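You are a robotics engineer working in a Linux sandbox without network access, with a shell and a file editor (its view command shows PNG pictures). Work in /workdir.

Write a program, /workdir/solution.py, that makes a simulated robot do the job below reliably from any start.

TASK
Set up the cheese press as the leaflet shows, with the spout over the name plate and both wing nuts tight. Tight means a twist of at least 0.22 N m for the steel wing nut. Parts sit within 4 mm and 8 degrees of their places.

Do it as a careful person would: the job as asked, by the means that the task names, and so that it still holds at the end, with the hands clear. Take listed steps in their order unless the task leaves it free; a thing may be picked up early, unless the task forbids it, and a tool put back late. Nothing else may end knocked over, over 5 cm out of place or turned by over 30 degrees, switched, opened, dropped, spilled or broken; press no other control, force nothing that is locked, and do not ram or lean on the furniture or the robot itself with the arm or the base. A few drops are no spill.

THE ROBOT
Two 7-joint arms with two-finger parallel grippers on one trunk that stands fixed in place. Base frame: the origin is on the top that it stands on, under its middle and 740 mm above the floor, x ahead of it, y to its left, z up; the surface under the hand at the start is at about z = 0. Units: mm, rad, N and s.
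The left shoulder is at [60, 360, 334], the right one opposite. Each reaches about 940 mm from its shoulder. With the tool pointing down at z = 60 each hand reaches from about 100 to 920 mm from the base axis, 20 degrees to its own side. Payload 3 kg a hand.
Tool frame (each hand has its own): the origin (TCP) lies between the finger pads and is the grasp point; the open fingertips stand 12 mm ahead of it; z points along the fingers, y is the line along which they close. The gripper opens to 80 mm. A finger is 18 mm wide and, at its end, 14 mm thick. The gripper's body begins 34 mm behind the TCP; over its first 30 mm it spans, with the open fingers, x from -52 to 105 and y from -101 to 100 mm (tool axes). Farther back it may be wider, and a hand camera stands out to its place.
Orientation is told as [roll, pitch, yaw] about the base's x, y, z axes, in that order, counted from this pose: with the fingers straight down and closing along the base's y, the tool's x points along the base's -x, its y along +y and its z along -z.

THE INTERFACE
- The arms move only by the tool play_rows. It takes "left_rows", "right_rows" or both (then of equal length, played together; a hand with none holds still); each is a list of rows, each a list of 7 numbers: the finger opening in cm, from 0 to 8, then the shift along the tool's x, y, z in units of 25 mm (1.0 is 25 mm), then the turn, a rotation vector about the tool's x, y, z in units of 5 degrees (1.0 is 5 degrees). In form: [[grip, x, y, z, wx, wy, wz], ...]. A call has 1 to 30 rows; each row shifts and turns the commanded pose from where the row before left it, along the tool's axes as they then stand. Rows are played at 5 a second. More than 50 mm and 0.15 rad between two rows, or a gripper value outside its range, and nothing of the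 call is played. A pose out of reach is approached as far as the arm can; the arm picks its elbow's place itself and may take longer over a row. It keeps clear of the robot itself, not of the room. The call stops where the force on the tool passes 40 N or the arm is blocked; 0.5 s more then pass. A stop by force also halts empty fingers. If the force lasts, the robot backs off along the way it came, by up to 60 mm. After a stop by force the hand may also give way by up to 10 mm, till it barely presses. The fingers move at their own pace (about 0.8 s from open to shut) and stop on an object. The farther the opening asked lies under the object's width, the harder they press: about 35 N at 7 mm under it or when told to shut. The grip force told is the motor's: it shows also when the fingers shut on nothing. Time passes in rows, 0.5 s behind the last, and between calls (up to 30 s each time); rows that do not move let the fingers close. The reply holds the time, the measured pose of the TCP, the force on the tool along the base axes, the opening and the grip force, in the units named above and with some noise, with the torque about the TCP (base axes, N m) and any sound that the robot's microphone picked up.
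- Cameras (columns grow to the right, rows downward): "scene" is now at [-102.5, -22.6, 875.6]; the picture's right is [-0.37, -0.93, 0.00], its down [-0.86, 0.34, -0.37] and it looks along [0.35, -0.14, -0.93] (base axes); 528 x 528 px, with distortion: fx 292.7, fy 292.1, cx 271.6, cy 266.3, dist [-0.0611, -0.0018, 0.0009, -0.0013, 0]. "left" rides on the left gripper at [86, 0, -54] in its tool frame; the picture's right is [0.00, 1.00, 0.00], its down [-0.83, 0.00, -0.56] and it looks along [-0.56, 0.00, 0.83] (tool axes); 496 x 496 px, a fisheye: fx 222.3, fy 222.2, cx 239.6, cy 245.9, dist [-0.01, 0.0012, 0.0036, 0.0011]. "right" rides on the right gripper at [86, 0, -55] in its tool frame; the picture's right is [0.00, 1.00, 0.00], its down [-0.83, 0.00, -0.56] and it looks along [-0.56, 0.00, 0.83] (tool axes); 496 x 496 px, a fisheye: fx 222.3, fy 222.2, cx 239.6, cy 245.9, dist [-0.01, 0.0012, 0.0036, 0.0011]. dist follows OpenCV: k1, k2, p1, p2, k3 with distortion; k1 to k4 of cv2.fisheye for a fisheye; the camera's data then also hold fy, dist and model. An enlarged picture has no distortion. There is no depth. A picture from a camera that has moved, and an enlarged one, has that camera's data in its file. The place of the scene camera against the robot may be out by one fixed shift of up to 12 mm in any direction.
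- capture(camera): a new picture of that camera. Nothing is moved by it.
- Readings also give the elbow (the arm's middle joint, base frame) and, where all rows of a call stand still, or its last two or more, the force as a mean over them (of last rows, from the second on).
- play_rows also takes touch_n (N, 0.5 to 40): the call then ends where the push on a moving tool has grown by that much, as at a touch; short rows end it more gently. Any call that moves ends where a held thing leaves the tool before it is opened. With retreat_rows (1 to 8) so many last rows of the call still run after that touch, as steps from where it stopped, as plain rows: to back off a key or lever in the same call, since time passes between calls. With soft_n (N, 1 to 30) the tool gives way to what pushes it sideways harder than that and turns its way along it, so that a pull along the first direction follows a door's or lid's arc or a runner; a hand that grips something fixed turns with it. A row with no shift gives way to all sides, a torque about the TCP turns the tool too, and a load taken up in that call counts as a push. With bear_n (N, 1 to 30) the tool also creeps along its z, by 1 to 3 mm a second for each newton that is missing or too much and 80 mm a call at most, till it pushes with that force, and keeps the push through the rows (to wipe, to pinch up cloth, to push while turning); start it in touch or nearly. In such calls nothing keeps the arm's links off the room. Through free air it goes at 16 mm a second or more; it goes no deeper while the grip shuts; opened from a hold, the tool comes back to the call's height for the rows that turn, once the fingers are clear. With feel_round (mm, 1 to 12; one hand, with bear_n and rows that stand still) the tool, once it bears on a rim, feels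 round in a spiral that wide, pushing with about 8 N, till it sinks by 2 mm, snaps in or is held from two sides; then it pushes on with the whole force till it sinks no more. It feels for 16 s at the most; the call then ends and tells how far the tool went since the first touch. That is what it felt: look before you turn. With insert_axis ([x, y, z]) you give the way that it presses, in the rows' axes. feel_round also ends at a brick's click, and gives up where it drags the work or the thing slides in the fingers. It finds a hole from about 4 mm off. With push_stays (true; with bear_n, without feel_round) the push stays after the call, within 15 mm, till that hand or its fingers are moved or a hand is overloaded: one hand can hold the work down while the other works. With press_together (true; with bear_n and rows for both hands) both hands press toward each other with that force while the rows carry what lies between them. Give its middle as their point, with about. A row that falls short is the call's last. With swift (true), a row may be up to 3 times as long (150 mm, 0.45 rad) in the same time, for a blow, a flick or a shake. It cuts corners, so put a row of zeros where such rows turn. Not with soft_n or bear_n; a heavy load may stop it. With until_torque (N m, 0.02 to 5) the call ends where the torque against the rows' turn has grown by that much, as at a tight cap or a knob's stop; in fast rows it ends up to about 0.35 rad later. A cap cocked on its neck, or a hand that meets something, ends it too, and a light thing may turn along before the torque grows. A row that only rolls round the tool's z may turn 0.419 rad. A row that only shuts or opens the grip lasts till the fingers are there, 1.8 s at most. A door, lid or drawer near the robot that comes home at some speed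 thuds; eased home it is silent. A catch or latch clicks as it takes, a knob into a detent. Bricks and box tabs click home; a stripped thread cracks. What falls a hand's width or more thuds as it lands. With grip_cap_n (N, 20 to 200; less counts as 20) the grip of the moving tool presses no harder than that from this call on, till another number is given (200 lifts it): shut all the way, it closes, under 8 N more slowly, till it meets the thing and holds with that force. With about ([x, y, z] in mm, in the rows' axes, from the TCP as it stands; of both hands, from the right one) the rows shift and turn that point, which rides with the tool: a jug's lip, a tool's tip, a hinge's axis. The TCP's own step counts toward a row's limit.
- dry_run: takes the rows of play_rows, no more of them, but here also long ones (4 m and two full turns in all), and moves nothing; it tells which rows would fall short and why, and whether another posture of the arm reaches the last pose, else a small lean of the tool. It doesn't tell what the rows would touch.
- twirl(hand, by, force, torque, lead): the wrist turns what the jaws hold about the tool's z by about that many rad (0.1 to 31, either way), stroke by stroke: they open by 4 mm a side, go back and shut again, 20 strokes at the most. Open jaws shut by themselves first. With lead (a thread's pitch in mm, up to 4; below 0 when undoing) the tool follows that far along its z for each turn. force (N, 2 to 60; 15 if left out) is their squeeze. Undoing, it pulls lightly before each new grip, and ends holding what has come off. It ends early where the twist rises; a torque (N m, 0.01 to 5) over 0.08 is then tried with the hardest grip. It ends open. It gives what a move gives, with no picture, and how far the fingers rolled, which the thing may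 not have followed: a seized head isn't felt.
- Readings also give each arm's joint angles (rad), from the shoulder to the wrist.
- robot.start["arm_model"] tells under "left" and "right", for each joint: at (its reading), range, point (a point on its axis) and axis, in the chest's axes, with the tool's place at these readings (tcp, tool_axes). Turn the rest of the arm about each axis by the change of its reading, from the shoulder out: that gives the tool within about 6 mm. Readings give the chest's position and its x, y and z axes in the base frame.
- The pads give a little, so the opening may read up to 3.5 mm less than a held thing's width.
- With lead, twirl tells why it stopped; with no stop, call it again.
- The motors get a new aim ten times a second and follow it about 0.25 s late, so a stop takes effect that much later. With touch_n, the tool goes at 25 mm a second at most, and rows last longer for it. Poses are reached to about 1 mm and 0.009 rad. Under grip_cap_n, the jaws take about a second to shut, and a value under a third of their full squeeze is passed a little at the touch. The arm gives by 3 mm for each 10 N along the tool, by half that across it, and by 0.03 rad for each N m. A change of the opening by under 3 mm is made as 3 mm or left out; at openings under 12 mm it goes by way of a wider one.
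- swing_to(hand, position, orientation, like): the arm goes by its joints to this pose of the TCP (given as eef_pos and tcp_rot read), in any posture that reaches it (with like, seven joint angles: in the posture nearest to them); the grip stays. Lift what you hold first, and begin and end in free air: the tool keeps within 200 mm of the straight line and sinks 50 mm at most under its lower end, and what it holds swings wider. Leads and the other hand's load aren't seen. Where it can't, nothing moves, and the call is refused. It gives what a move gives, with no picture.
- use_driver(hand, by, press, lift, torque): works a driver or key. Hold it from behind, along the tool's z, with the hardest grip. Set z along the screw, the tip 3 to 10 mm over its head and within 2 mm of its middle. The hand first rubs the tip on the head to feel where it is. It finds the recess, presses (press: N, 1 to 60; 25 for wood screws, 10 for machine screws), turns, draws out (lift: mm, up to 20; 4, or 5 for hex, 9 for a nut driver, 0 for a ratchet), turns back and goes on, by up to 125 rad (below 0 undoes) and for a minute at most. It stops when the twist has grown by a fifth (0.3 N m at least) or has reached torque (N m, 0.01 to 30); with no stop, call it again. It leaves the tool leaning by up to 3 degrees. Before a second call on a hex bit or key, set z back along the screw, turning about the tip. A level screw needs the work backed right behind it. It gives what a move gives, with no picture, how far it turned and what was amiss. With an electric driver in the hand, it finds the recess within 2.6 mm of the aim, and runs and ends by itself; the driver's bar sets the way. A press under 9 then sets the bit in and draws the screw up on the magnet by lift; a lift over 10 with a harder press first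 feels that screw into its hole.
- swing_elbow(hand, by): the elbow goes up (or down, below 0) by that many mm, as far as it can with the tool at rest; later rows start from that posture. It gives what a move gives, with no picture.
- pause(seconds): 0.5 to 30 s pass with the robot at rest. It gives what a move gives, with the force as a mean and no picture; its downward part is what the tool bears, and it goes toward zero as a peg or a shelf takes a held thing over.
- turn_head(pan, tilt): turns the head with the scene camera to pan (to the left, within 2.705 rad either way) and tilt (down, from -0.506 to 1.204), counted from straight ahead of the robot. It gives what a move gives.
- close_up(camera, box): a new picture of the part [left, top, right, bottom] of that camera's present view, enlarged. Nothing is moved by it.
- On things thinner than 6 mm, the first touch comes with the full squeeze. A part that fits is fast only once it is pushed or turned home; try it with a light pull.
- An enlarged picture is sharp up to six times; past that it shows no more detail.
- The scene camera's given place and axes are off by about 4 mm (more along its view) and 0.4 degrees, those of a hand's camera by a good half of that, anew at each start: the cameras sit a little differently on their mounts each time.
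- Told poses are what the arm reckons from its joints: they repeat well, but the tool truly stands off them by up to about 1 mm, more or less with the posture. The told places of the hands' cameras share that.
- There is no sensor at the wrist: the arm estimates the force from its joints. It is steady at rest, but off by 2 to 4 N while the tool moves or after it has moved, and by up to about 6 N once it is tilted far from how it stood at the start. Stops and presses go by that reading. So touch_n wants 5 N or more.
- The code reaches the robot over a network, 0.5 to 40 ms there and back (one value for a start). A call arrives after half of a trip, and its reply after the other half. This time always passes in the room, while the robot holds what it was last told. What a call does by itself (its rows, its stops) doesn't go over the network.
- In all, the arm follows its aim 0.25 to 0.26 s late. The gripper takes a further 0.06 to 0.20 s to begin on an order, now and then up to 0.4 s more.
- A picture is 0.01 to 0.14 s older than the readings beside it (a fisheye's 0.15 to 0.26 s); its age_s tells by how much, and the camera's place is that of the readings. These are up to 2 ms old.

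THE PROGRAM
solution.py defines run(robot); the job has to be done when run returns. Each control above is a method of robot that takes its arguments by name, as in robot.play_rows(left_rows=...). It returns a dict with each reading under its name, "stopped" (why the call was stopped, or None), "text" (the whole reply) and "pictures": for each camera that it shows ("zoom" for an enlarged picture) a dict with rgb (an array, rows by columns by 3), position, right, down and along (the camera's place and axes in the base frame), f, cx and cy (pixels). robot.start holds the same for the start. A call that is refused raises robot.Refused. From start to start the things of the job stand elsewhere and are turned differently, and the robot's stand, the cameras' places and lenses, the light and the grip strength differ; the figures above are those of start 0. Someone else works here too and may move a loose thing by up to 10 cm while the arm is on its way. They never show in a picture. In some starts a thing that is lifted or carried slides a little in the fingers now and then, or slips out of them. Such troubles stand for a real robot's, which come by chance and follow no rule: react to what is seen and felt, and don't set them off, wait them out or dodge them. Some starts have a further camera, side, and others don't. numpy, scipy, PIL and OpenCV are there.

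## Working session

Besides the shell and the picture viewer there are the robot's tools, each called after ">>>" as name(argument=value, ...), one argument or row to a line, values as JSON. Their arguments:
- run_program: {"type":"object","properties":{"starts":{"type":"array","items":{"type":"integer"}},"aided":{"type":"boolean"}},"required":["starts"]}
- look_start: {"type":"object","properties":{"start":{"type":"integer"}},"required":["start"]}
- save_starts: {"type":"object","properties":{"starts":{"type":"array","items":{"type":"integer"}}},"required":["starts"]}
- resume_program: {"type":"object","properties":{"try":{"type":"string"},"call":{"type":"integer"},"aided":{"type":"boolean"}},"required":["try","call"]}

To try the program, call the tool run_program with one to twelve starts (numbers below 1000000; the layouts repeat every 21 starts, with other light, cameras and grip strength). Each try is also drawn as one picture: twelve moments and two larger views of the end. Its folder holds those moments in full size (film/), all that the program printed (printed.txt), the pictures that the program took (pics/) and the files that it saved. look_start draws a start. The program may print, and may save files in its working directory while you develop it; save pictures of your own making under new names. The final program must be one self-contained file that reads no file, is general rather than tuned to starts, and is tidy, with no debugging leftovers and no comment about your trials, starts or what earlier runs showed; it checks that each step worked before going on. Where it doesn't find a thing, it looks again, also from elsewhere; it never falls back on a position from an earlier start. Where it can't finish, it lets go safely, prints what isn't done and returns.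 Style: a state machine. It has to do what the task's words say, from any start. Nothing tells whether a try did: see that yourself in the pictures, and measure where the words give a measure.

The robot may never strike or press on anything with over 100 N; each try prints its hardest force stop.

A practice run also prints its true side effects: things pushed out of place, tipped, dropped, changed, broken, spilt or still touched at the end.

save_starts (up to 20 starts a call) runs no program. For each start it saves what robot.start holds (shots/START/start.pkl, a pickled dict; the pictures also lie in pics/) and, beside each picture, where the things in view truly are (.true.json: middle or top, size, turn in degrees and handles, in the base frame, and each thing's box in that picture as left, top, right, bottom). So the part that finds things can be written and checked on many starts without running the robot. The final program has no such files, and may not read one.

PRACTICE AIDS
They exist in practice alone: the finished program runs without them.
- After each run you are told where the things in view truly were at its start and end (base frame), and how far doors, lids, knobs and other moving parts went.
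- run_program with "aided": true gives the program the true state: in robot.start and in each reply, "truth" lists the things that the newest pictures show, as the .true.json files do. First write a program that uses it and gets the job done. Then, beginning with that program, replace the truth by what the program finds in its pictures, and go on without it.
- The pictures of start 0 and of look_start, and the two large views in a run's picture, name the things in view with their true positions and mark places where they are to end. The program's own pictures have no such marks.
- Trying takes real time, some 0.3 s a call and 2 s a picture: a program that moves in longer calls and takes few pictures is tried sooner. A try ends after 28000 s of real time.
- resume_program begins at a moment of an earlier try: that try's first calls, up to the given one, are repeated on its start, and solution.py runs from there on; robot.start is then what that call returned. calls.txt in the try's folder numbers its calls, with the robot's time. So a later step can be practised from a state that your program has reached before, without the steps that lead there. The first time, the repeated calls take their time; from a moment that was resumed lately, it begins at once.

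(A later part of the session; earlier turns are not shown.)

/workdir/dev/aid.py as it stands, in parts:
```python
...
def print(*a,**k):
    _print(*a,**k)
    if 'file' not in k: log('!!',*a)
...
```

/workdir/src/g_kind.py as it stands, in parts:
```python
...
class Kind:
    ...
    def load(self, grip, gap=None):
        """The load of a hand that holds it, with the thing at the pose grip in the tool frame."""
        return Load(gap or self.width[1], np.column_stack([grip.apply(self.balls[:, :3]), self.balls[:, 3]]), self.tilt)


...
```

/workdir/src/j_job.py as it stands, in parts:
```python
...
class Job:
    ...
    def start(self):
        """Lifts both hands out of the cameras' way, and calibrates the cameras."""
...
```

>>> run_program(
  starts=[1,2,3,4,5,6,8,9,10,11,12,13],
  aided=true,
)

```text
start 1: the program ran to its end; ended at 978 s after 770 calls; force stops 0; side effects: none; picture: runs/035_start1/film.png
truly, at the start (base frame, mm): press base middle [245.0, 73.0, 110.0], turned -157.0 degrees; drip tray middle [302.0, 370.0, 10.0], turned 6.0 degrees; curd hoop middle [404.0, -172.0, 38.0], turned -90.0 degrees; follower disc middle [53.0, -178.0, 18.0], turned -121.0 degrees; pusher block middle [469.0, 36.0, 26.0], turned 97.0 degrees; press beam middle [262.0, -191.0, 11.0], turned -99.0 degrees; press spring middle [142.0, -185.0, 16.0], turned -172.0 degrees; press spring middle [145.0, -111.0, 16.0], turned 16.0 degrees; steel wing nut middle [313.0, -382.0, 9.0], turned -15.0 degrees; steel wing nut middle [351.0, -261.0, 9.0], turned 82.0 degrees; cheese press leaflet middle [647.0, -145.0, 133.0], turned -85.0 degrees; canning jar middle [620.0, -530.0, 63.0], turned -104.0 degrees
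truly, at the end (base frame, mm): press base middle [245.0, 74.0, 110.0], turned -157.0 degrees; drip tray middle [241.0, 86.0, 41.0], turned -157.0 degrees; curd hoop middle [247.0, 73.0, 73.0], turned -42.0 degrees; follower disc middle [247.0, 73.0, 101.0], turned 38.0 degrees; pusher block middle [247.0, 72.0, 121.0], turned 160.0 degrees; press beam middle [245.0, 73.0, 158.0], turned -157.0 degrees; press spring middle [163.0, 39.0, 184.0], turned 135.0 degrees; press spring middle [326.0, 107.0, 186.0], turned 28.0 degrees; steel wing nut middle [164.0, 39.0, 212.0], turned 128.0 degrees; steel wing nut middle [326.0, 108.0, 214.0], turned 62.0 degrees
grasp: the right arm was hindered: stopped in row 7 (right hand): the held thing left the tool; the commanded pose is now the measured one
The cheese press is set up, and both wing nuts are tight.

start 2: the program ran to its end; ended at 732 s after 763 calls; force stops 0; side effects: sk press nut0 is still touched; picture: runs/035_start2/film.png
truly, at the start (base frame, mm): press base middle [323.0, -91.0, 110.0], turned 180.0 degrees; drip tray middle [237.0, 161.0, 10.0], turned -107.0 degrees; curd hoop middle [415.0, -306.0, 38.0], turned 151.0 degrees; follower disc middle [427.0, -473.0, 18.0], turned -86.0 degrees; pusher block middle [471.0, 132.0, 26.0], turned 176.0 degrees; press beam middle [306.0, -595.0, 11.0], turned 178.0 degrees; press spring middle [14.0, -191.0, 16.0], turned -29.0 degrees; press spring middle [129.0, -505.0, 16.0], turned -149.0 degrees; steel wing nut middle [220.0, -527.0, 9.0], turned -8.0 degrees; steel wing nut middle [305.0, -285.0, 9.0], turned 93.0 degrees; cheese press leaflet middle [625.0, -430.0, 133.0], turned -99.0 degrees; canning jar middle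 [620.0, -730.0, 63.0], turned -104.0 degrees; canning jar middle [690.0, 280.0, 84.0], turned -76.0 degrees
truly, at the end (base frame, mm): press base middle [323.0, -91.0, 110.0], turned 180.0 degrees; drip tray middle [322.0, -77.0, 42.0], turned 179.0 degrees; curd hoop middle [322.0, -90.0, 74.0], turned -155.0 degrees; follower disc middle [321.0, -90.0, 101.0], turned -40.0 degrees; pusher block middle [321.0, -91.0, 122.0], turned -31.0 degrees; press beam middle [323.0, -90.0, 159.0], turned 180.0 degrees; press spring middle [235.0, -91.0, 186.0], turned -46.0 degrees; press spring middle [410.0, -91.0, 186.0], turned -60.0 degrees; steel wing nut middle [405.0, -87.0, 358.0], turned -120.0 degrees; steel wing nut middle [305.0, -285.0, 9.0], turned 93.0 degrees
start: no free way for the left arm
grasp: the left arm was hindered: stopped in row 7 (left hand): the held thing left the tool; the commanded pose is now the measured one
approach: the right arm was hindered: it fell short of its aim
approach: the right arm was hindered: it fell short of its aim
approach: the right arm was hindered: it fell short of its aim
seat: the wing nut does not go in
seat: the wing nut does not go in
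carry: no arm can get there
carry: no arm can get there
carry: no arm can get there
carry: no arm can get there
carry: no arm can get there
carry: no arm can get there
carry: no arm can get there
carry: no arm can get there
give up: no arm can get there
Not done: the wing nut is not in place; the wing nut is not in place; the wing nuts are not known to be tight

start 3: the program ran to its end; ended at 1019 s after 810 calls; force stops 1, the hardest at 40 N; side effects: none; picture: runs/035_start3/film.png
truly, at the start (base frame, mm): press base middle [366.0, 195.0, 110.0], turned -93.0 degrees; drip tray middle [345.0, 408.0, 10.0], turned 92.0 degrees; curd hoop middle [397.0, -50.0, 38.0], turned -148.0 degrees; follower disc middle [417.0, -185.0, 18.0], turned 77.0 degrees; pusher block middle [508.0, 292.0, 26.0], turned -180.0 degrees; press beam middle [239.0, -79.0, 11.0], turned 97.0 degrees; press spring middle [135.0, 166.0, 16.0], turned 160.0 degrees; press spring middle [126.0, 103.0, 16.0], turned -148.0 degrees; steel wing nut middle [200.0, -295.0, 9.0], turned -141.0 degrees; steel wing nut middle [214.0, 134.0, 9.0], turned -175.0 degrees; cheese press leaflet middle [634.0, 42.0, 133.0], turned -91.0 degrees; canning jar middle [690.0, 580.0, 84.0], turned -76.0 degrees; canning jar middle [680.0, 700.0, 63.0], turned -90.0 degrees; canning jar middle [540.0, 780.0, 63.0], turned -104.0 degrees
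truly, at the end (base frame, mm): press base middle [366.0, 195.0, 110.0], turned -93.0 degrees; drip tray middle [353.0, 195.0, 41.0], turned -92.0 degrees; curd hoop middle [367.0, 194.0, 73.0], turned -77.0 degrees; follower disc middle [368.0, 193.0, 101.0], turned 103.0 degrees; pusher block middle [368.0, 193.0, 121.0], turned 118.0 degrees; press beam middle [366.0, 194.0, 158.0], turned 86.0 degrees; press spring middle [361.0, 107.0, 185.0], turned 141.0 degrees; press spring middle [371.0, 282.0, 186.0], turned 96.0 degrees; steel wing nut middle [360.0, 107.0, 212.0], turned -149.0 degrees; steel wing nut middle [371.0, 282.0, 213.0], turned 8.0 degrees
approach: the curd hoop is not where it was seen
The cheese press is set up, and both wing nuts are tight.

start 4: the program ran to its end; ended at 1171 s after 975 calls; force stops 0; side effects: none; picture: runs/035_start4/film.png
truly, at the start (base frame, mm): press base middle [325.0, -199.0, 110.0], turned 89.0 degrees; drip tray middle [208.0, 60.0, 10.0], turned 134.0 degrees; curd hoop middle [150.0, -212.0, 38.0], turned 12.0 degrees; follower disc middle [301.0, -404.0, 18.0], turned 45.0 degrees; pusher block middle [461.0, -76.0, 26.0], turned -37.0 degrees; press beam middle [170.0, -531.0, 11.0], turned 82.0 degrees; press spring middle [393.0, -532.0, 16.0], turned 68.0 degrees; press spring middle [312.0, -578.0, 16.0], turned -167.0 degrees; steel wing nut middle [328.0, -514.0, 9.0], turned 4.0 degrees; steel wing nut middle [214.0, -365.0, 9.0], turned 95.0 degrees; canning jar middle [690.0, 180.0, 84.0], turned -76.0 degrees; cheese press leaflet middle [633.0, -384.0, 133.0], turned -86.0 degrees; canning jar middle [680.0, 300.0, 63.0], turned -90.0 degrees
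truly, at the end (base frame, mm): press base middle [327.0, -200.0, 110.0], turned 90.0 degrees; drip tray middle [343.0, -201.0, 41.0], turned 87.0 degrees; curd hoop middle [329.0, -201.0, 73.0], turned -52.0 degrees; follower disc middle [328.0, -201.0, 101.0], turned -32.0 degrees; pusher block middle [328.0, -200.0, 121.0], turned -97.0 degrees; press beam middle [327.0, -199.0, 158.0], turned -90.0 degrees; press spring middle [327.0, -287.0, 186.0], turned 97.0 degrees; press spring middle [327.0, -112.0, 185.0], turned -82.0 degrees; steel wing nut middle [328.0, -288.0, 214.0], turned -30.0 degrees; steel wing nut middle [327.0, -112.0, 212.0], turned 143.0 degrees
carry: the left arm was hindered: stopped (left hand): the held thing left the tool; the commanded pose is now the measured one
grasp: the left arm was hindered: stopped in row 5 (left hand): the held thing left the tool; the commanded pose is now the measured one
seat: the right arm was hindered: stopped in row 1 (right hand): the held thing left the tool; the commanded pose is now the measured one
approach: no arm can get there
The cheese press is set up, and both wing nuts are tight.

start 5: the program ran to its end; ended at 1153 s after 947 calls; force stops 1, the hardest at 40 N; side effects: none; picture: runs/035_start5/film.png
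truly, at the start (base frame, mm): press base middle [368.0, 265.0, 110.0], turned -96.0 degrees; drip tray middle [259.0, 558.0, 10.0], turned -54.0 degrees; curd hoop middle [365.0, 9.0, 38.0], turned -85.0 degrees; follower disc middle [422.0, -153.0, 18.0], turned 99.0 degrees; pusher block middle [514.0, 464.0, 26.0], turned 154.0 degrees; press beam middle [135.0, -144.0, 11.0], turned -114.0 degrees; press spring middle [196.0, 99.0, 16.0], turned 63.0 degrees; press spring middle [235.0, 43.0, 16.0], turned -42.0 degrees; steel wing nut middle [283.0, -82.0, 9.0], turned -85.0 degrees; steel wing nut middle [83.0, 153.0, 9.0], turned 136.0 degrees; cheese press leaflet middle [613.0, 91.0, 133.0], turned -82.0 degrees; canning jar middle [690.0, 680.0, 84.0], turned -76.0 degrees; canning jar middle [680.0, 800.0, 63.0], turned -90.0 degrees; canning jar middle [620.0, -330.0, 63.0], turned -104.0 degrees; canning jar middle [540.0, 880.0, 63.0], turned -104.0 degrees
truly, at the end (base frame, mm): press base middle [368.0, 265.0, 110.0], turned -96.0 degrees; drip tray middle [356.0, 268.0, 41.0], turned -101.0 degrees; curd hoop middle [369.0, 266.0, 73.0], turned -62.0 degrees; follower disc middle [369.0, 266.0, 101.0], turned 120.0 degrees; pusher block middle [370.0, 267.0, 121.0], turned 88.0 degrees; press beam middle [368.0, 264.0, 158.0], turned 83.0 degrees; press spring middle [358.0, 177.0, 185.0], turned 39.0 degrees; press spring middle [378.0, 351.0, 186.0], turned 9.0 degrees; steel wing nut middle [378.0, 352.0, 213.0], turned 54.0 degrees; steel wing nut middle [358.0, 177.0, 212.0], turned -177.0 degrees
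approach: the drip tray is not where it was seen
grasp: the left arm was hindered: stopped in row 6 (left hand): the held thing left the tool; the commanded pose is now the measured one
The cheese press is set up, and both wing nuts are tight.

start 6: the program ran to its end; ended at 8 s after 3 calls; force stops 0; side effects: none; picture: runs/035_start6/film.png
truly, at the start (base frame, mm): press base middle [482.0, 424.0, 110.0], turned 103.0 degrees; drip tray middle [148.0, 556.0, 10.0], turned 18.0 degrees; curd hoop middle [372.0, 52.0, 38.0], turned -92.0 degrees; follower disc middle [446.0, -57.0, 18.0], turned -86.0 degrees; pusher block middle [451.0, 190.0, 26.0], turned 27.0 degrees; press beam middle [216.0, 6.0, 11.0], turned -108.0 degrees; press spring middle [315.0, 246.0, 16.0], turned -147.0 degrees; press spring middle [116.0, 158.0, 16.0], turned 75.0 degrees; steel wing nut middle [228.0, -246.0, 9.0], turned 65.0 degrees; steel wing nut middle [285.0, -187.0, 9.0], turned -5.0 degrees; cheese press leaflet middle [621.0, 24.0, 133.0], turned -92.0 degrees
truly, at the end (base frame, mm): press base middle [482.0, 424.0, 110.0], turned 103.0 degrees; drip tray middle [148.0, 556.0, 10.0], turned 18.0 degrees; curd hoop middle [372.0, 52.0, 38.0], turned -92.0 degrees; follower disc middle [446.0, -57.0, 18.0], turned -86.0 degrees; pusher block middle [451.0, 190.0, 26.0], turned 27.0 degrees; press beam middle [216.0, 6.0, 11.0], turned -108.0 degrees; press spring middle [315.0, 246.0, 16.0], turned -147.0 degrees; press spring middle [116.0, 158.0, 16.0], turned 75.0 degrees; steel wing nut middle [228.0, -246.0, 9.0], turned 65.0 degrees; steel wing nut middle [285.0, -187.0, 9.0], turned -5.0 degrees; cheese press leaflet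 middle [621.0, 24.0, 133.0], turned -92.0 degrees
start: no free way for the right arm
start: no free way for the right arm
start: no free way for the right arm
start: no free way for the right arm
start: no free way for the right arm
start: no free way for the right arm
start: no free way for the right arm
start: no free way for the right arm
start: no free way for the right arm
start: no free way for the right arm
give up: no free way for the right arm
Not done: the drip tray is not in place; the curd hoop is not in place; the follower is not in place; the pusher is not in place; the beam is not in place; the spring is not in place; the spring is not in place; the wing nut is not in place; the wing nut is not in place; the wing nuts are not known to be tight

start 8: the program ran to its end; ended at 533 s after 552 calls; force stops 0; side effects: sk press nut1 is still touched; picture: runs/035_start8/film.png
truly, at the start (base frame, mm): press base middle [284.0, -100.0, 110.0], turned 6.0 degrees; drip tray middle [162.0, 152.0, 10.0], turned 90.0 degrees; curd hoop middle [366.0, -308.0, 38.0], turned -92.0 degrees; follower disc middle [159.0, -543.0, 18.0], turned -42.0 degrees; pusher block middle [549.0, -31.0, 26.0], turned 29.0 degrees; press beam middle [349.0, -476.0, 11.0], turned 15.0 degrees; press spring middle [209.0, -266.0, 16.0], turned -60.0 degrees; press spring middle [258.0, -346.0, 16.0], turned -101.0 degrees; steel wing nut middle [155.0, -245.0, 9.0], turned 98.0 degrees; steel wing nut middle [426.0, -592.0, 9.0], turned 131.0 degrees; cheese press leaflet middle [602.0, -322.0, 133.0], turned -82.0 degrees; canning jar middle [620.0, -730.0, 63.0], turned -104.0 degrees
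truly, at the end (base frame, mm): press base middle [284.0, -100.0, 110.0], turned 6.0 degrees; drip tray middle [284.0, -113.0, 42.0], turned 6.0 degrees; curd hoop middle [283.0, -99.0, 74.0], turned -59.0 degrees; follower disc middle [284.0, -100.0, 101.0], turned -99.0 degrees; pusher block middle [283.0, -100.0, 122.0], turned 66.0 degrees; press beam middle [284.0, -99.0, 159.0], turned 6.0 degrees; press spring middle [371.0, -90.0, 186.0], turned -25.0 degrees; press spring middle [197.0, -110.0, 186.0], turned -137.0 degrees; steel wing nut middle [155.0, -245.0, 9.0], turned 98.0 degrees; steel wing nut middle [192.0, -118.0, 397.0], turned 4.0 degrees
approach: the wing nut is not where it was seen
seat: the wing nut does not go in
carry: no arm can get there
carry: no arm can get there
carry: no arm can get there
carry: no arm can get there
carry: no arm can get there
carry: no arm can get there
carry: no arm can get there
carry: no arm can get there
give up: no arm can get there
Not done: the wing nut is not in place; the wing nut is not in place; the wing nuts are not known to be tight

start 9: the program ran to its end; ended at 955 s after 794 calls; force stops 0; side effects: none; picture: runs/035_start9/film.png
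truly, at the start (base frame, mm): press base middle [351.0, -224.0, 110.0], turned -87.0 degrees; drip tray middle [343.0, 35.0, 10.0], turned 24.0 degrees; curd hoop middle [388.0, -430.0, 38.0], turned -95.0 degrees; follower disc middle [447.0, -604.0, 18.0], turned 168.0 degrees; pusher block middle [177.0, -133.0, 26.0], turned 98.0 degrees; press beam middle [334.0, -648.0, 11.0], turned -102.0 degrees; press spring middle [214.0, -623.0, 16.0], turned -161.0 degrees; press spring middle [282.0, -486.0, 16.0], turned 19.0 degrees; steel wing nut middle [159.0, -609.0, 9.0], turned -113.0 degrees; steel wing nut middle [288.0, -407.0, 9.0], turned 42.0 degrees; canning jar middle [690.0, 180.0, 84.0], turned -76.0 degrees
truly, at the end (base frame, mm): press base middle [351.0, -224.0, 110.0], turned -87.0 degrees; drip tray middle [337.0, -226.0, 41.0], turned -86.0 degrees; curd hoop middle [351.0, -226.0, 73.0], turned 27.0 degrees; follower disc middle [350.0, -227.0, 101.0], turned 156.0 degrees; pusher block middle [351.0, -227.0, 121.0], turned 115.0 degrees; press beam middle [351.0, -224.0, 158.0], turned 93.0 degrees; press spring middle [346.0, -137.0, 186.0], turned -51.0 degrees; press spring middle [356.0, -312.0, 185.0], turned 53.0 degrees; steel wing nut middle [356.0, -312.0, 212.0], turned -168.0 degrees; steel wing nut middle [345.0, -137.0, 214.0], turned 16.0 degrees
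start: no free way for the right arm
start: no free way for the right arm
start: no free way for the right arm
start: no free way for the right arm
start: no free way for the right arm
start: no free way for the right arm
start: no free way for the left arm
start: no free way for the left arm
start: no free way for the left arm
carry: the right arm was hindered: stopped (right hand): the held thing left the tool; the commanded pose is now the measured one
The cheese press is set up, and both wing nuts are tight.

start 10: the program ran to its end; ended at 938 s after 767 calls; force stops 0; side effects: none; picture: runs/035_start10/film.png
truly, at the start (base frame, mm): press base middle [363.0, -135.0, 110.0], turned -105.0 degrees; drip tray middle [261.0, 132.0, 10.0], turned 161.0 degrees; curd hoop middle [268.0, -392.0, 38.0], turned 84.0 degrees; follower disc middle [92.0, -172.0, 18.0], turned -51.0 degrees; pusher block middle [539.0, -24.0, 26.0], turned -177.0 degrees; press beam middle [183.0, -508.0, 11.0], turned 3.0 degrees; press spring middle [452.0, -475.0, 16.0], turned -148.0 degrees; steel wing nut middle [424.0, -419.0, 9.0], turned -100.0 degrees; steel wing nut middle [281.0, -619.0, 9.0], turned -2.0 degrees; cheese press leaflet middle [631.0, -323.0, 133.0], turned -90.0 degrees; canning jar middle [620.0, -730.0, 63.0], turned -104.0 degrees
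truly, at the end (base frame, mm): press base middle [364.0, -135.0, 110.0], turned -105.0 degrees; drip tray middle [351.0, -132.0, 41.0], turned -105.0 degrees; curd hoop middle [365.0, -136.0, 73.0], turned 54.0 degrees; follower disc middle [365.0, -136.0, 101.0], turned -37.0 degrees; pusher block middle [365.0, -136.0, 121.0], turned 121.0 degrees; press beam middle [363.0, -135.0, 158.0], turned -105.0 degrees; press spring middle [388.0, -51.0, 186.0], turned -100.0 degrees; press spring middle [341.0, -220.0, 185.0], turned 39.0 degrees; steel wing nut middle [340.0, -220.0, 212.0], turned -43.0 degrees; steel wing nut middle [387.0, -50.0, 213.0], turned -76.0 degrees
start: no free way for the left arm
start: no free way for the left arm
start: no free way for the left arm
The cheese press is set up, and both wing nuts are tight.

start 11: the program ran to its end; ended at 586 s after 636 calls; force stops 0; side effects: sk press nut1 is still touched; picture: runs/035_start11/film.png
truly, at the start (base frame, mm): press base middle [198.0, -12.0, 110.0], turned 176.0 degrees; drip tray middle [286.0, 243.0, 10.0], turned -22.0 degrees; curd hoop middle [351.0, -290.0, 38.0], turned 21.0 degrees; follower disc middle [276.0, -513.0, 18.0], turned 5.0 degrees; pusher block middle [540.0, 76.0, 26.0], turned -47.0 degrees; press beam middle [484.0, -163.0, 11.0], turned -90.0 degrees; press spring middle [296.0, -423.0, 16.0], turned -54.0 degrees; press spring middle [411.0, -93.0, 16.0], turned -124.0 degrees; steel wing nut middle [178.0, -283.0, 9.0], turned -90.0 degrees; steel wing nut middle [255.0, -173.0, 9.0], turned -64.0 degrees; cheese press leaflet middle [645.0, -315.0, 133.0], turned -95.0 degrees; canning jar middle [620.0, -630.0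, 63.0], turned -104.0 degrees
truly, at the end (base frame, mm): press base middle [198.0, -11.0, 110.0], turned 176.0 degrees; drip tray middle [198.0, 3.0, 42.0], turned 178.0 degrees; curd hoop middle [197.0, -12.0, 74.0], turned 34.0 degrees; follower disc middle [198.0, -13.0, 101.0], turned -57.0 degrees; pusher block middle [198.0, -13.0, 122.0], turned -66.0 degrees; press beam middle [199.0, -12.0, 159.0], turned 176.0 degrees; press spring middle [111.0, -5.0, 186.0], turned -162.0 degrees; press spring middle [286.0, -16.0, 186.0], turned -29.0 degrees; steel wing nut middle [178.0, -283.0, 9.0], turned -90.0 degrees; steel wing nut middle [284.0, -9.0, 399.0], turned -154.0 degrees
seat: the wing nut does not go in
seat: the wing nut does not go in
carry: no arm can get there
carry: no arm can get there
carry: no arm can get there
carry: no arm can get there
carry: no arm can get there
carry: no arm can get there
carry: no arm can get there
carry: no arm can get there
give up: no arm can get there
Not done: the wing nut is not in place; the wing nut is not in place; the wing nuts are not known to be tight

start 12: the program ran to its end; ended at 12 s after 5 calls; force stops 0; side effects: none; picture: runs/035_start12/film.png
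truly, at the start (base frame, mm): press base middle [373.0, 246.0, 110.0], turned 180.0 degrees; drip tray middle [233.0, 495.0, 10.0], turned 84.0 degrees; curd hoop middle [378.0, 29.0, 38.0], turned 162.0 degrees; follower disc middle [336.0, -136.0, 18.0], turned -7.0 degrees; pusher block middle [385.0, 441.0, 26.0], turned -124.0 degrees; press beam middle [232.0, 27.0, 11.0], turned -76.0 degrees; press spring middle [120.0, 173.0, 16.0], turned -132.0 degrees; press spring middle [187.0, -125.0, 16.0], turned -91.0 degrees; steel wing nut middle [128.0, 35.0, 9.0], turned -29.0 degrees; steel wing nut middle [451.0, -116.0, 9.0], turned 108.0 degrees; cheese press leaflet middle [623.0, 77.0, 133.0], turned -91.0 degrees; canning jar middle [620.0, -330.0, 63.0], turned -104.0 degrees
truly, at the end (base frame, mm): press base middle [373.0, 246.0, 110.0], turned 180.0 degrees; drip tray middle [233.0, 495.0, 10.0], turned 84.0 degrees; curd hoop middle [378.0, 29.0, 38.0], turned 162.0 degrees; follower disc middle [336.0, -136.0, 18.0], turned -7.0 degrees; pusher block middle [385.0, 441.0, 26.0], turned -124.0 degrees; press beam middle [232.0, 27.0, 11.0], turned -76.0 degrees; press spring middle [120.0, 173.0, 16.0], turned -132.0 degrees; press spring middle [187.0, -125.0, 16.0], turned -91.0 degrees; steel wing nut middle [128.0, 35.0, 9.0], turned -29.0 degrees; steel wing nut middle [451.0, -116.0, 9.0], turned 108.0 degrees; cheese press leaflet middle [623.0, 77.0, 133.0], turned -91.0 degrees
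start: no free way for the right arm
start: no free way for the right arm
start: no free way for the right arm
start: no free way for the right arm
start: no free way for the right arm
start: no free way for the right arm
start: no free way for the right arm
start: no free way for the right arm
start: no free way for the right arm
start: no free way for the right arm
give up: no free way for the right arm
Not done: the drip tray is not in place; the curd hoop is not in place; the follower is not in place; the pusher is not in place; the beam is not in place; the spring is not in place; the spring is not in place; the wing nut is not in place; the wing nut is not in place; the wing nuts are not known to be tight

start 13: the program ran to its end; ended at 587 s after 555 calls; force stops 0; side effects: sk press nut0 is still touched; picture: runs/035_start13/film.png
truly, at the start (base frame, mm): press base middle [286.0, -72.0, 110.0], turned 2.0 degrees; drip tray middle [274.0, 159.0, 10.0], turned -121.0 degrees; curd hoop middle [93.0, -212.0, 38.0], turned -83.0 degrees; follower disc middle [458.0, -345.0, 18.0], turned -96.0 degrees; pusher block middle [543.0, 102.0, 26.0], turned -178.0 degrees; press spring middle [448.0, -112.0, 16.0], turned 137.0 degrees; steel wing nut middle [240.0, -321.0, 9.0], turned -15.0 degrees; steel wing nut middle [340.0, -478.0, 9.0], turned 60.0 degrees; cheese press leaflet middle [633.0, -342.0, 133.0], turned -86.0 degrees; canning jar middle [690.0, 280.0, 84.0], turned -76.0 degrees; canning jar middle [620.0, -730.0, 63.0], turned -104.0 degrees
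truly, at the end (base frame, mm): press base middle [286.0, -72.0, 110.0], turned 2.0 degrees; drip tray middle [285.0, -86.0, 42.0], turned 2.0 degrees; curd hoop middle [285.0, -71.0, 74.0], turned 172.0 degrees; follower disc middle [285.0, -72.0, 101.0], turned -65.0 degrees; pusher block middle [285.0, -72.0, 122.0], turned 167.0 degrees; press beam middle [286.0, -73.0, 159.0], turned -178.0 degrees; press spring middle [198.0, -75.0, 186.0], turned 94.0 degrees; press spring middle [373.0, -70.0, 186.0], turned -171.0 degrees; steel wing nut middle [239.0, -323.0, 298.0], turned -38.0 degrees; steel wing nut middle [198.0, -75.0, 221.0], turned -29.0 degrees; cheese press leaflet middle [633.0, -342.0, 133.0], turned -86.0 degrees
start: no free way for the left arm
start: no free way for the left arm
start: no free way for the left arm
approach: no arm can get there
choose: no arm can move the spring
carry: no arm can get there
carry: no arm can get there
carry: no arm can get there
carry: no arm can get there
carry: no arm can get there
carry: no arm can get there
carry: no arm can get there
carry: no arm can get there
carry: no arm can get there
carry: no arm can get there
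give up: no arm can get there
Not done: the wing nut is not in place; the wing nuts are not known to be tight
```

```bash
cd /workdir; for s in 6 12 9; do echo == $s; head -12 runs/035_start$s/log.txt | cut -c1-260; done; python3 - <<'E'
import pickle
for s in range(20):
    st=pickle.load(open(f'shots/{s}/start.pkl','rb')); print(s,st['left_eef_pos'],st['right_eef_pos'],st['left_joint angles'],st['right_joint angles'])
E
```

```text
== 6
STATE start call 0 t0 placed 0 setbacks 0
  #1 swing l t2.8 p[410.0, 359.5, 621.8] r[-0.002, 0.342, 0.0] F[-1.3, 1.2, -1.1] T[0.01, 0.02, 0.13] g80.0/0   qerr 0.02 [-0.02 -0.28  0.02  1.57  0.01  2.2  -0.01]
   cpu start 0.4
!! start: no free way for the right arm
STATE recover call 1 t3 placed 0 setbacks 1
   cpu recover 0.0
STATE start call 1 t3 placed 0 setbacks 1
   cpu start 0.3
!! start: no free way for the right arm
STATE recover call 1 t3 placed 0 setbacks 2
   cpu recover 0.0
STATE start call 1 t3 placed 0 setbacks 2
== 12
STATE start call 0 t0 placed 0 setbacks 0
  #1 play_ r t1.4 p[598.6, 57.9, 330.8] r[0.0, 0.0, 0.0] F[0.2, 0.1, -1.0] T[-0.02, 0.0, -0.27] g79.9/0    
  #2 swing l t3.8 p[201.4, 485.0, 633.3] r[-0.296, 0.464, -0.07] F[-1.7, 0.3, 0.2] T[-0.14, 0.22, -0.23] g79.9/0   qerr 0.01 [-0.32 -0.61 -0.18  1.8  -0.09  2.49 -0.49]
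  #3 swing l t6.0 p[409.5, 361.0, 621.6] r[0.003, 0.351, 0.0] F[-0.6, 2.1, 0.4] T[-0.35, 0.19, -0.16] g79.9/0   qerr 0.01 [-0.01 -0.28  0.    1.57 -0.    2.2  -0.01]
   cpu start 0.7
!! start: no free way for the right arm
STATE recover call 3 t6 placed 0 setbacks 1
   cpu recover 0.0
STATE start call 3 t6 placed 0 setbacks 1
   cpu start 0.3
!! start: no free way for the right arm
STATE recover call 3 t6 placed 0 setbacks 2
== 9
STATE start call 0 t0 placed 0 setbacks 0
  #1 play_ r t1.2 p[68.9, -779.5, 330.3] r[0.0, 0.0, 0.0] F[0.0, -0.8, -1.5] T[0.11, -0.1, -0.01] g80.0/0    
   cpu start 0.4
!! start: no free way for the right arm
STATE recover call 1 t1 placed 0 setbacks 1
   cpu recover 0.0
STATE start call 1 t1 placed 0 setbacks 1
   cpu start 0.4
!! start: no free way for the right arm
STATE recover call 1 t1 placed 0 setbacks 2
   cpu recover 0.0
STATE start call 1 t1 placed 0 setbacks 2
0 [586.4, 100.4, 343.3] [460.8, -488.6, 299.1] [0.4, 0.11, 0.061, 1.901, -0.007, 1.131, 0.464] [-0.326, -0.344, 0.016, 2.527, 0.005, 0.958, -0.316]
1 [554.1, 79.2, 286.3] [364.9, -371.0, 344.8] [0.435, 0.106, 0.084, 2.056, -0.012, 0.981, 0.525] [0.024, -0.806, -0.052, 2.742, -0.044, 1.208, 0.003]
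2 [484.6, -25.2, 278.5] [427.4, -520.9, 313.8] [0.654, 0.129, 0.086, 2.047, -0.014, 0.965, 0.747] [-0.422, -0.428, 0.009, 2.562, 0.005, 1.007, -0.417]
3 [505.7, 430.2, 292.6] [553.0, -48.7, 329.2] [-0.169, -0.239, 0.012, 2.445, 0.003, 0.937, -0.159] [0.482, 0.108, 0.086, 1.939, -0.01, 1.094, 0.572]
4 [635.1, -4.1, 323.0] [402.3, -484.2, 345.0] [0.485, 0.422, 0.096, 1.511, -0.042, 1.21, 0.588] [-0.347, -0.585, 0.0, 2.601, -0.002, 1.127, -0.347]
5 [464.4, 516.4, 250.1] [648.7, -21.3, 332.9] [-0.386, -0.225, 0.016, 2.553, 0.005, 0.815, -0.374] [0.449, 0.412, 0.089, 1.501, -0.038, 1.23, 0.543]
6 [331.8, 433.2, 343.8] [582.4, 69.4, 341.4] [-0.218, -0.902, -0.04, 2.796, -0.033, 1.248, -0.232] [0.625, 0.398, 0.079, 1.501, -0.033, 1.246, 0.707]
7 [528.5, 208.9, 276.1] [501.3, -249.9, 256.2] [0.229, -0.096, 0.082, 2.335, 0.01, 0.902, 0.304] [0.073, -0.176, 0.169, 2.48, 0.04, 0.836, 0.215]
8 [511.6, -102.0, 265.3] [461.4, -507.9, 287.4] [-0.072, 0.606, 1.042, 1.737, -0.569, 1.134, 1.148] [-0.37, -0.305, 0.017, 2.524, 0.007, 0.925, -0.36]
9 [530.1, -61.6, 347.4] [69.1, -779.7, 298.8] [0.677, 0.244, 0.061, 1.709, -0.016, 1.19, 0.742] [-1.548, -0.346, -0.002, 2.531, -0.002, 0.958, -1.55]
10 [584.5, -78.1, 334.9] [450.0, -499.0, 309.5] [0.621, 0.428, 0.094, 1.473, -0.042, 1.243, 0.721] [-0.351, -0.38, 0.007, 2.531, 0.003, 0.991, -0.346]
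11 [530.4, -94.8, 290.9] [364.3, -374.8, 277.7] [-0.072, 0.595, 1.037, 1.667, -0.545, 1.201, 1.094] [-0.082, -0.737, 0.038, 2.88, 0.024, 0.997, -0.07]
12 [303.7, 469.8, 347.3] [598.7, 58.4, 255.8] [0.086, -1.052, -0.421, 2.8, -0.37, 1.368, -0.054] [0.585, 0.478, 0.089, 1.6, -0.047, 1.065, 0.688]
13 [584.2, 1.6, 347.7] [573.4, -360.3, 240.8] [0.55, 0.255, 0.056, 1.691, -0.016, 1.196, 0.611] [0.01, 0.016, -0.012, 2.302, 0.0, 0.822, 0.0]
14 [522.1, 423.5, 307.8] [589.0, -18.7, 334.0] [-0.11, -0.215, -0.024, 2.377, -0.007, 0.977, -0.129] [0.492, 0.246, 0.089, 1.74, -0.024, 1.155, 0.586]
15 [363.3, 446.3, 285.2] [548.8, 81.9, 351.4] [0.072, -0.74, -0.356, 2.831, -0.276, 1.037, -0.054] [0.674, 0.333, 0.073, 1.571, -0.024, 1.239, 0.75]
16 [541.6, 373.5, 327.2] [546.4, -54.2, 259.5] [-0.031, -0.188, 0.003, 2.297, 0.0, 1.033, -0.028] [0.806, 0.162, -0.253, 2.063, 0.051, 0.922, 0.525]
17 [487.5, 221.0, 307.5] [631.0, -247.5, 354.6] [0.159, -0.267, 0.15, 2.428, 0.045, 0.979, 0.278] [0.119, 0.087, 0.079, 1.901, -0.007, 1.154, 0.201]
18 [568.4, -106.5, 293.3] [69.3, -779.8, 359.9] [0.74, 0.473, 0.003, 1.508, -0.002, 1.161, 0.744] [-1.522, -0.41, -0.024, 2.423, -0.01, 1.129, -1.541]
19 [603.1, 53.2, 261.6] [427.1, -385.0, 349.1] [0.433, 0.295, 0.089, 1.864, -0.031, 0.984, 0.536] [-0.063, -0.578, -0.005, 2.585, -0.003, 1.133, -0.068]
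```

```bash
cd /workdir && for s in 2 8 11; do echo == $s; grep -n "^=\|^!!\|^STATE\|locate" runs/035_start$s/log.txt | awk '/=plan wing nut/{f=1} f' | head -45 | cut -c1-210; done
```

```text
== 2
739:=plan wing nut right cost 5.9 (1.7 0.1) press grasp [-0. -8. 17.] lean 1.00 [-1.51 -0.17  0.53  2.94  0.58  0.9   0.22] [-0.07  0.16  0.41  2.14  0.65  1.6  -2.5 ]
741:STATE approach call 497 t522 placed 7 setbacks 0
746:   locate m0.77 n96 moved [ 1.8 -3.4  0. ] 0.6deg
747:=refit wing nut True m0.77 n96 at [ 220.6 -526.3    8.4] err [ 0.6  0.7 -0.6] yaw 172/-8.0 tilt 90/90
752:   locate m0.83 n98 moved [-0.7 -0.   0. ] 0.0deg
753:=refit wing nut True m0.84 n98 at [ 219.9 -526.3    8.4] err [-0.1  0.7 -0.6] yaw 172/-8.0 tilt 90/90
755:STATE grasp call 507 t535 placed 7 setbacks 0
765:STATE carry call 516 t544 placed 7 setbacks 0
768:=grip wing nut [0.84, 0.82, 0.31, 0.81, 0.35, 0.21, 0.79, 0.81, 0.8] [10.9 -0.  15. ] at [ 220.7 -526.8   98.4] err [0.7 1.2 0.4] yaw 172/-7.0 tilt 90/91
772:STATE seat call 521 t553 placed 7 setbacks 0
775:=grip wing nut [0.85, 0.34, 0.52, 0.3, 0.15, 0.71, 0.84, 0.65] [11.5 -1.4 14.2] at [412.  -91.7 266.5] err [ 1.   0.3 -0.5] yaw 59/-120.0 tilt 1/1
776:   locate m0.76 n667 moved [1.9 1.5 0. ] 0.2deg
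777:=press True at [324.5 -90.4 111.1] err [1.5 0.6 1.1] yaw 180/180.0 tilt 0/0
782:=grip wing nut [0.87, 0.86, 0.35, 0.86, 0.21, 0.85, 0.86, 0.82] [11.5 -1.4 14.2] at [397.  -82.1 245.8] err [ 2.   0.9 -1.2] yaw 60/-120.0 tilt 0/0
784:   locate m0.82 n36 moved [-5.3  3.5 -0. ] 0.0deg
792:=let_in wing nut False foot 218.9
798:=grip wing nut [0.86, 0.31, 0.86, 0.86, 0.21, 0.85, 0.86, 0.82] [11.5 -1.4 14.2] at [407.2 -86.9 245. ] err [ 2.2  1.1 -1. ] yaw 60/-119.0 tilt 0/0
800:   locate m0.78 n36 moved [ 0.9 -0.7  0. ] 0.0deg
808:=let_in wing nut False foot 218.7
814:=grip wing nut [0.86, 0.83, 0.86, 0.86, 0.21, 0.85, 0.85, 0.81] [11.5 -1.4 14.2] at [392.1 -78.3 245.5] err [ 1.1  0.7 -1.5] yaw 60/-120.0 tilt 0/0
816:   locate m0.79 n36 moved [ 0.6 -0.3  0. ] 0.0deg
824:=let_in wing nut False foot 218.9
830:=grip wing nut [0.86, 0.28, 0.86, 0.84, 0.22, 0.85, 0.86, 0.8] [11.5 -1.4 14.2] at [393.  -79.1 244.8] err [ 1.   0.9 -1.2] yaw 60/-120.0 tilt 0/1
832:   locate m0.74 n36 moved [ 0.6 -0.5  0. ] 0.0deg
840:=let_in wing nut False foot 218.8
846:=grip wing nut [0.86, 0.84, 0.86, 0.86, 0.22, 0.85, 0.86, 0.8] [11.5 -1.4 14.2] at [424.6 -98.  245.6] err [ 1.6  1.  -1.4] yaw 60/-119.0 tilt 0/1
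848:   locate m0.81 n36 moved [-3.5  2.1  0. ] 0.0deg
856:=let_in wing nut False foot 218.6
862:=grip wing nut [0.87, 0.3, 0.86, 0.7, 0.22, 0.85, 0.86, 0.8] [11.5 -1.4 14.2] at [389.9 -78.1 245.1] err [ 0.9  0.9 -0.9] yaw 60/-120.0 tilt 0/1
864:   locate m0.78 n36 moved [-5.1  3.2  0. ] 0.0deg
870:=let_in wing nut False foot 218.5
876:=grip wing nut [0.86, 0.84, 0.86, 0.84, 0.21, 0.85, 0.86, 0.74] [11.5 -1.4 14.2] at [416.3 -92.5 245.1] err [ 1.3  0.5 -0.9] yaw 60/-120.0 tilt 0/1
878:   locate m0.81 n36 moved [ 5.4 -3.3  0. ] 0.0deg
886:=let_in wing nut False foot 218.1
889:!! seat: the wing nut does not go in
890:STATE recover call 620 t622 placed 7 setbacks 1
893:STATE carry call 622 t627 placed 7 setbacks 1
896:=grip wing nut [0.86, 0.47, 0.85, 0.85, 0.2, 0.85, 0.86, 0.71] [11.8 -1.5 13.3] at [403.5 -85.3 318. ] err [ 1.5  0.7 -1. ] yaw 59/-120.0 tilt 3/3
899:STATE seat call 626 t629 placed 7 setbacks 1
902:=grip wing nut [0.86, 0.33, 0.85, 0.86, 0.23, 0.84, 0.85, 0.83] [11.8 -1.5 13.3] at [412.1 -90.7 266.3] err [ 1.1  1.3 -1.7] yaw 60/-120.0 tilt 0/0
903:   locate m0.75 n604 moved [ 0.1 -0.1  0. ] 0.1deg
904:=press True at [324.6 -90.5 111.1] err [1.6 0.5 1.1] yaw 180/180.0 tilt 0/0
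909:=grip wing nut [0.86, 0.29, 0.86, 0.86, 0.2, 0.85, 0.85, 0.84] [11.8 -1.5 13.3] at [396.7 -82.1 245.8] err [ 1.7  0.9 -1.2] yaw 60/-120.0 tilt 0/0
911:   locate m0.76 n36 moved [-3.5  2.2  0. ] 0.0deg
919:=let_in wing nut False foot 218.7
== 8
508:=plan wing nut right cost 4.3 (0.8 0.0) press grasp [ 0.  5. 16.] lean 1.57 [ 0.3   0.2  -0.79  2.61  0.37  0.41  1.64] [ 1.35  0.29  0.02  2.2  -0.39  2.19 -0.22]
510:STATE approach call 357 t363 placed 7 setbacks 0
518:   locate m0.83 n92 moved [ 0.4 -2.6  0. ] 2.1deg
519:=refit wing nut True m0.83 n92 at [ 424.7 -592.3    8.4] err [-1.3 -0.3 -0.6] yaw 131/131.0 tilt 90/90
524:   locate m0.20 n96 moved [-3.2  5.5  0. ] 0.5deg
525:   locate m0.20 n90 moved [ 10.8 -17.7   0. ] -130.1deg
526:   locate m0.21 n82 moved [ 10.2 -19.9  -0. ] -146.7deg
527:   locate m0.22 n92 moved [  9.9 -20.7  -0. ] -146.6deg
528:   locate m0.20 n86 moved [-0.8 -1.   0. ] -164.0deg
529:=refit wing nut False m0.20 n86 at [ 424.7 -592.3    8.4] err [ 62.7 -24.3   0.4] yaw 131/118.0 tilt 90/90
531:!! approach: the wing nut is not where it was seen
532:STATE recover call 370 t381 placed 7 setbacks 1
535:STATE survey call 372 t386 placed 7 setbacks 1
552:=press True at [ 287.9 -105.2  111.1] err [ 3.9 -5.2  1.1] yaw 6/6.0 tilt 0/0
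553:=found leaflet 0.60 at [ 601.4 -315.2  132.5]
554:=found base 0.87 at [ 287.9 -105.2  111.1] err [ 3.9 -5.2  1.1] yaw 6/6.0 tilt 0/0
555:=found drip tray 0.79 at [ 288.4 -118.4   42. ] err [ 4.4 -5.4 -0. ] yaw 6/6.0 tilt 0/0
556:=found curd hoop 0.88 at [ 289.1 -101.7   73.5] err [ 6.1 -2.7 -0.5] yaw 6/-59.0 tilt 0/0
557:=found follower 0.83 at [ 289.  -103.6  101.5] err [ 5.  -3.6  0.5] yaw 36/-99.0 tilt 0/0
558:=found pusher 0.51 at [ 288.6 -102.3  122. ] err [ 5.6 -2.3 -0. ] yaw -24/66.0 tilt 0/0
559:=found beam 0.95 at [ 289.6 -104.5  159. ] err [ 5.6 -5.5 -0. ] yaw 6/6.0 tilt 0/0
560:=found spring 0.90 at [ 199.9 -115.4  186. ] err [ 2.9 -5.4 -0. ] yaw 156/-137.0 tilt 0/0
561:=found spring 0.91 at [376.3 -95.3 186. ] err [ 5.3 -5.3 -0. ] yaw -144/-25.0 tilt 0/0
562:=found wing nut 0.82 at [ 153.4 -243.7    8.4] err [-1.6  1.3 -0.6] yaw 98/98.0 tilt 90/90
563:=found wing nut 0.78 at [ 360.4 -567.     8.5] err [-1.6  1.   0.5] yaw 117/118.0 tilt 90/90
564:=clutter 565.0 [[571.0, 493.0, 1.0, 61.0, 46.0, 12.0, 0.0, 175.0, 0.0], [708.0, 403.0, 2.0, 48.0, 60.0, 12.0, 0.0, 175.0, 0.0], [719.0, 276.0, 0.0, 0.0, 0.0, 72.0, 0.0, 175.0, 0.0], [648.0, -764.0, 1.0, 45.
566:STATE choose call 390 t394 placed 7 setbacks 1
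567:=plan wing nut right cost 7.5 (0.3 0.1) press grasp [-2. -6. 16.] lean 1.25 [-1.22  0.06  0.68  2.69 -0.53  0.65 -0.55] [ 0.76  0.15  0.41  2.23 -0.17  2.03 -3.2 ]
569:STATE approach call 390 t394 placed 7 setbacks 1
574:   locate m0.74 n92 moved [ 0.9 -1.2  0. ] 0.9deg
575:=refit wing nut True m0.74 n92 at [ 361.2 -568.1    8.5] err [-0.8 -0.1  0.5] yaw -62/118.0 tilt 90/90
580:   locate m0.75 n92 moved [-0.  -0.3  0. ] -0.1deg
581:=refit wing nut True m0.75 n92 at [ 361.2 -568.4    8.5] err [-0.8 -0.4  0.5] yaw -62/118.0 tilt 90/90
583:STATE grasp call 400 t411 placed 7 setbacks 1
592:STATE carry call 408 t419 placed 7 setbacks 1
595:=grip wing nut [0.82, 0.84, 0.35, 0.78, 0.35, 0.36, 0.78, 0.81, 0.79] [14.2  0.  11.1] at [ 360.6 -568.7   98.3] err [-0.4  0.3  0.3] yaw -62/118.0 tilt 90/90
599:STATE seat call 413 t429 placed 7 setbacks 1
602:=grip wing nut [0.88, 0.46, 0.86, 0.43, 0.39, 0.84, 0.84, 0.83] [14.2  0.  11.1] at [ 200.6 -115.   266. ] err [-0.4 -0.  -1. ] yaw -174/2.0 tilt 0/0
603:   locate m0.75 n154 moved [-5.   5.9  0. ] 0.6deg
604:=press True at [282.9 -99.3 111.1] err [-1.1  0.7  1.1] yaw 7/6.0 tilt 0/0
609:=grip wing nut [0.87, 0.41, 0.8, 0.42, 0.4, 0.82, 0.8, 0.82] [14.2  0.  11.1] at [ 212.8 -115.   245.4] err [-0.2  0.  -0.6] yaw -173/3.0 tilt 0/0
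611:   locate m0.80 n36 moved [-2.3 -3.2  0. ] 0.0deg
619:=let_in wing nut False foot 219.2
625:=grip wing nut [0.87, 0.41, 0.79, 0.39, 0.4, 0.83, 0.8, 0.82] [14.2  0.  11.1] at [ 211.3 -117.6  245.1] err [-0.7  0.4 -0.9] yaw -173/3.0 tilt 0/1
627:   locate m0.79 n36 moved [-0.1 -0.1  0. ] 0.0deg
== 11
519:=plan wing nut left cost 7.1 (3.2 0.0) press grasp [-0. -7. 16.] lean 1.25 [ 1.33  0.44 -0.04  2.1  -0.47  0.71 -1.05] [ 1.06  0.59  0.    1.53 -0.07  2.27 -3.2 ]
521:STATE approach call 368 t375 placed 7 setbacks 0
527:   locate m0.80 n96 moved [1.3 2.1 0. ] 1.9deg
528:=refit wing nut True m0.80 n96 at [ 256.  -172.     8.4] err [ 1.   1.  -0.6] yaw 116/-64.0 tilt 90/90
533:   locate m0.82 n98 moved [ 0.  -0.1  0. ] 0.2deg
534:=refit wing nut True m0.82 n98 at [ 256.1 -172.2    8.4] err [ 1.1  0.8 -0.6] yaw 116/-64.0 tilt 90/90
536:STATE grasp call 379 t388 placed 7 setbacks 0
544:STATE carry call 386 t395 placed 7 setbacks 0
547:=grip wing nut [0.82, 0.83, 0.28, 0.79, 0.34, 0.26, 0.78, 0.81, 0.78] [13.9  0.4 10.6] at [ 255.7 -172.6   97.8] err [ 0.7  1.4 -0.2] yaw 117/-64.0 tilt 90/90
551:STATE seat call 391 t402 placed 7 setbacks 0
554:=grip wing nut [0.83, 0.27, 0.78, 0.41, 0.22, 0.79, 0.82, 0.78] [14.4 -0.   9.5] at [287.5 -17.6 266.1] err [ 0.5 -0.6 -0.9] yaw 26/-154.0 tilt 0/1
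555:   locate m0.78 n418 moved [-0.6 -0.   0. ] 0.4deg
556:=press True at [198.7 -10.5 111.1] err [0.7 0.5 1.1] yaw 176/176.0 tilt 0/0
561:=grip wing nut [0.84, 0.83, 0.74, 0.83, 0.2, 0.8, 0.83, 0.8] [14.4 -0.   9.5] at [294.2 -32.1 245.4] err [ 0.2 -1.1 -0.6] yaw 26/-154.0 tilt 0/1
563:   locate m0.78 n36 moved [-3.6  5.   0. ] 0.0deg
571:=let_in wing nut False foot 218.8
577:=grip wing nut [0.84, 0.27, 0.76, 0.46, 0.2, 0.8, 0.83, 0.8] [14.4 -0.   9.5] at [290.4 -26.6 245.4] err [ 0.4 -0.6 -0.6] yaw 27/-154.0 tilt 0/1
579:   locate m0.80 n36 moved [ 0.2 -0.9  0. ] 0.0deg
586:=let_in wing nut False foot 218.9
592:=grip wing nut [0.83, 0.83, 0.77, 0.83, 0.2, 0.82, 0.83, 0.8] [14.4 -0.   9.5] at [291.3 -28.1 245.8] err [ 0.3 -1.1 -1.2] yaw 26/-154.0 tilt 0/1
594:   locate m0.78 n36 moved [-1.5  3.2  0. ] 0.0deg
602:=let_in wing nut False foot 218.5
608:=grip wing nut [0.83, 0.82, 0.74, 0.83, 0.19, 0.8, 0.83, 0.75] [14.4 -0.   9.5] at [289.7 -24.6 245.7] err [ 0.7 -0.6 -1.3] yaw 27/-154.0 tilt 0/1
610:   locate m0.81 n36 moved [ 1.4 -2.7  0. ] 0.0deg
618:=let_in wing nut False foot 218.8
624:=grip wing nut [0.83, 0.82, 0.73, 0.82, 0.24, 0.8, 0.82, 0.75] [14.4 -0.   9.5] at [282.6 -11.5 245.4] err [ 0.6 -0.5 -0.6] yaw 26/-154.0 tilt 0/2
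626:   locate m0.80 n36 moved [-0.6  1.3  0. ] 0.0deg
634:=let_in wing nut False foot 218.6
640:=grip wing nut [0.83, 0.82, 0.74, 0.82, 0.23, 0.79, 0.82, 0.72] [14.4 -0.   9.5] at [283.   -9.9 245.8] err [ 1.  -0.9 -1.2] yaw 27/-154.0 tilt 0/2
642:   locate m0.80 n36 moved [ 0.4 -0.1  0. ] 0.0deg
650:=let_in wing nut False foot 218.5
656:=grip wing nut [0.83, 0.3, 0.79, 0.38, 0.24, 0.81, 0.83, 0.72] [14.4 -0.   9.5] at [290.9 -26.2 245.8] err [ 0.9 -1.2 -1.2] yaw 27/-154.0 tilt 0/2
658:   locate m0.78 n36 moved [ 0.3 -1.5  0. ] 0.0deg
666:=let_in wing nut False foot 218.5
669:!! seat: the wing nut does not go in
670:STATE recover call 491 t473 placed 7 setbacks 1
673:STATE carry call 493 t477 placed 7 setbacks 1
676:=grip wing nut [0.82, 0.28, 0.7, 0.44, 0.2, 0.79, 0.81, 0.69] [14.9  0.2  8.7] at [282.4  -9.4 316.9] err [ 0.4 -1.4 -1.1] yaw 26/-154.0 tilt 1/2
679:STATE seat call 497 t480 placed 7 setbacks 1
682:=grip wing nut [0.83, 0.82, 0.75, 0.83, 0.23, 0.82, 0.82, 0.78] [14.9  0.2  8.7] at [286.9 -15.9 266. ] err [ 0.9 -0.9 -1. ] yaw 26/-154.0 tilt 0/1
683:   locate m0.76 n386 moved [ 0.2 -0.1  0. ] 0.0deg
684:=press True at [198.9 -10.6 111.1] err [0.9 0.4 1.1] yaw 176/176.0 tilt 0/0
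689:=grip wing nut [0.83, 0.82, 0.73, 0.82, 0.24, 0.79, 0.82, 0.78] [14.9  0.2  8.7] at [270.7 -24.  245.9] err [ 0.7 -1.  -1.1] yaw 26/-154.0 tilt 0/1
691:   locate m0.80 n36 moved [-1.8  4.1  0. ] 0.0deg
699:=let_in wing nut False foot 218.4
```

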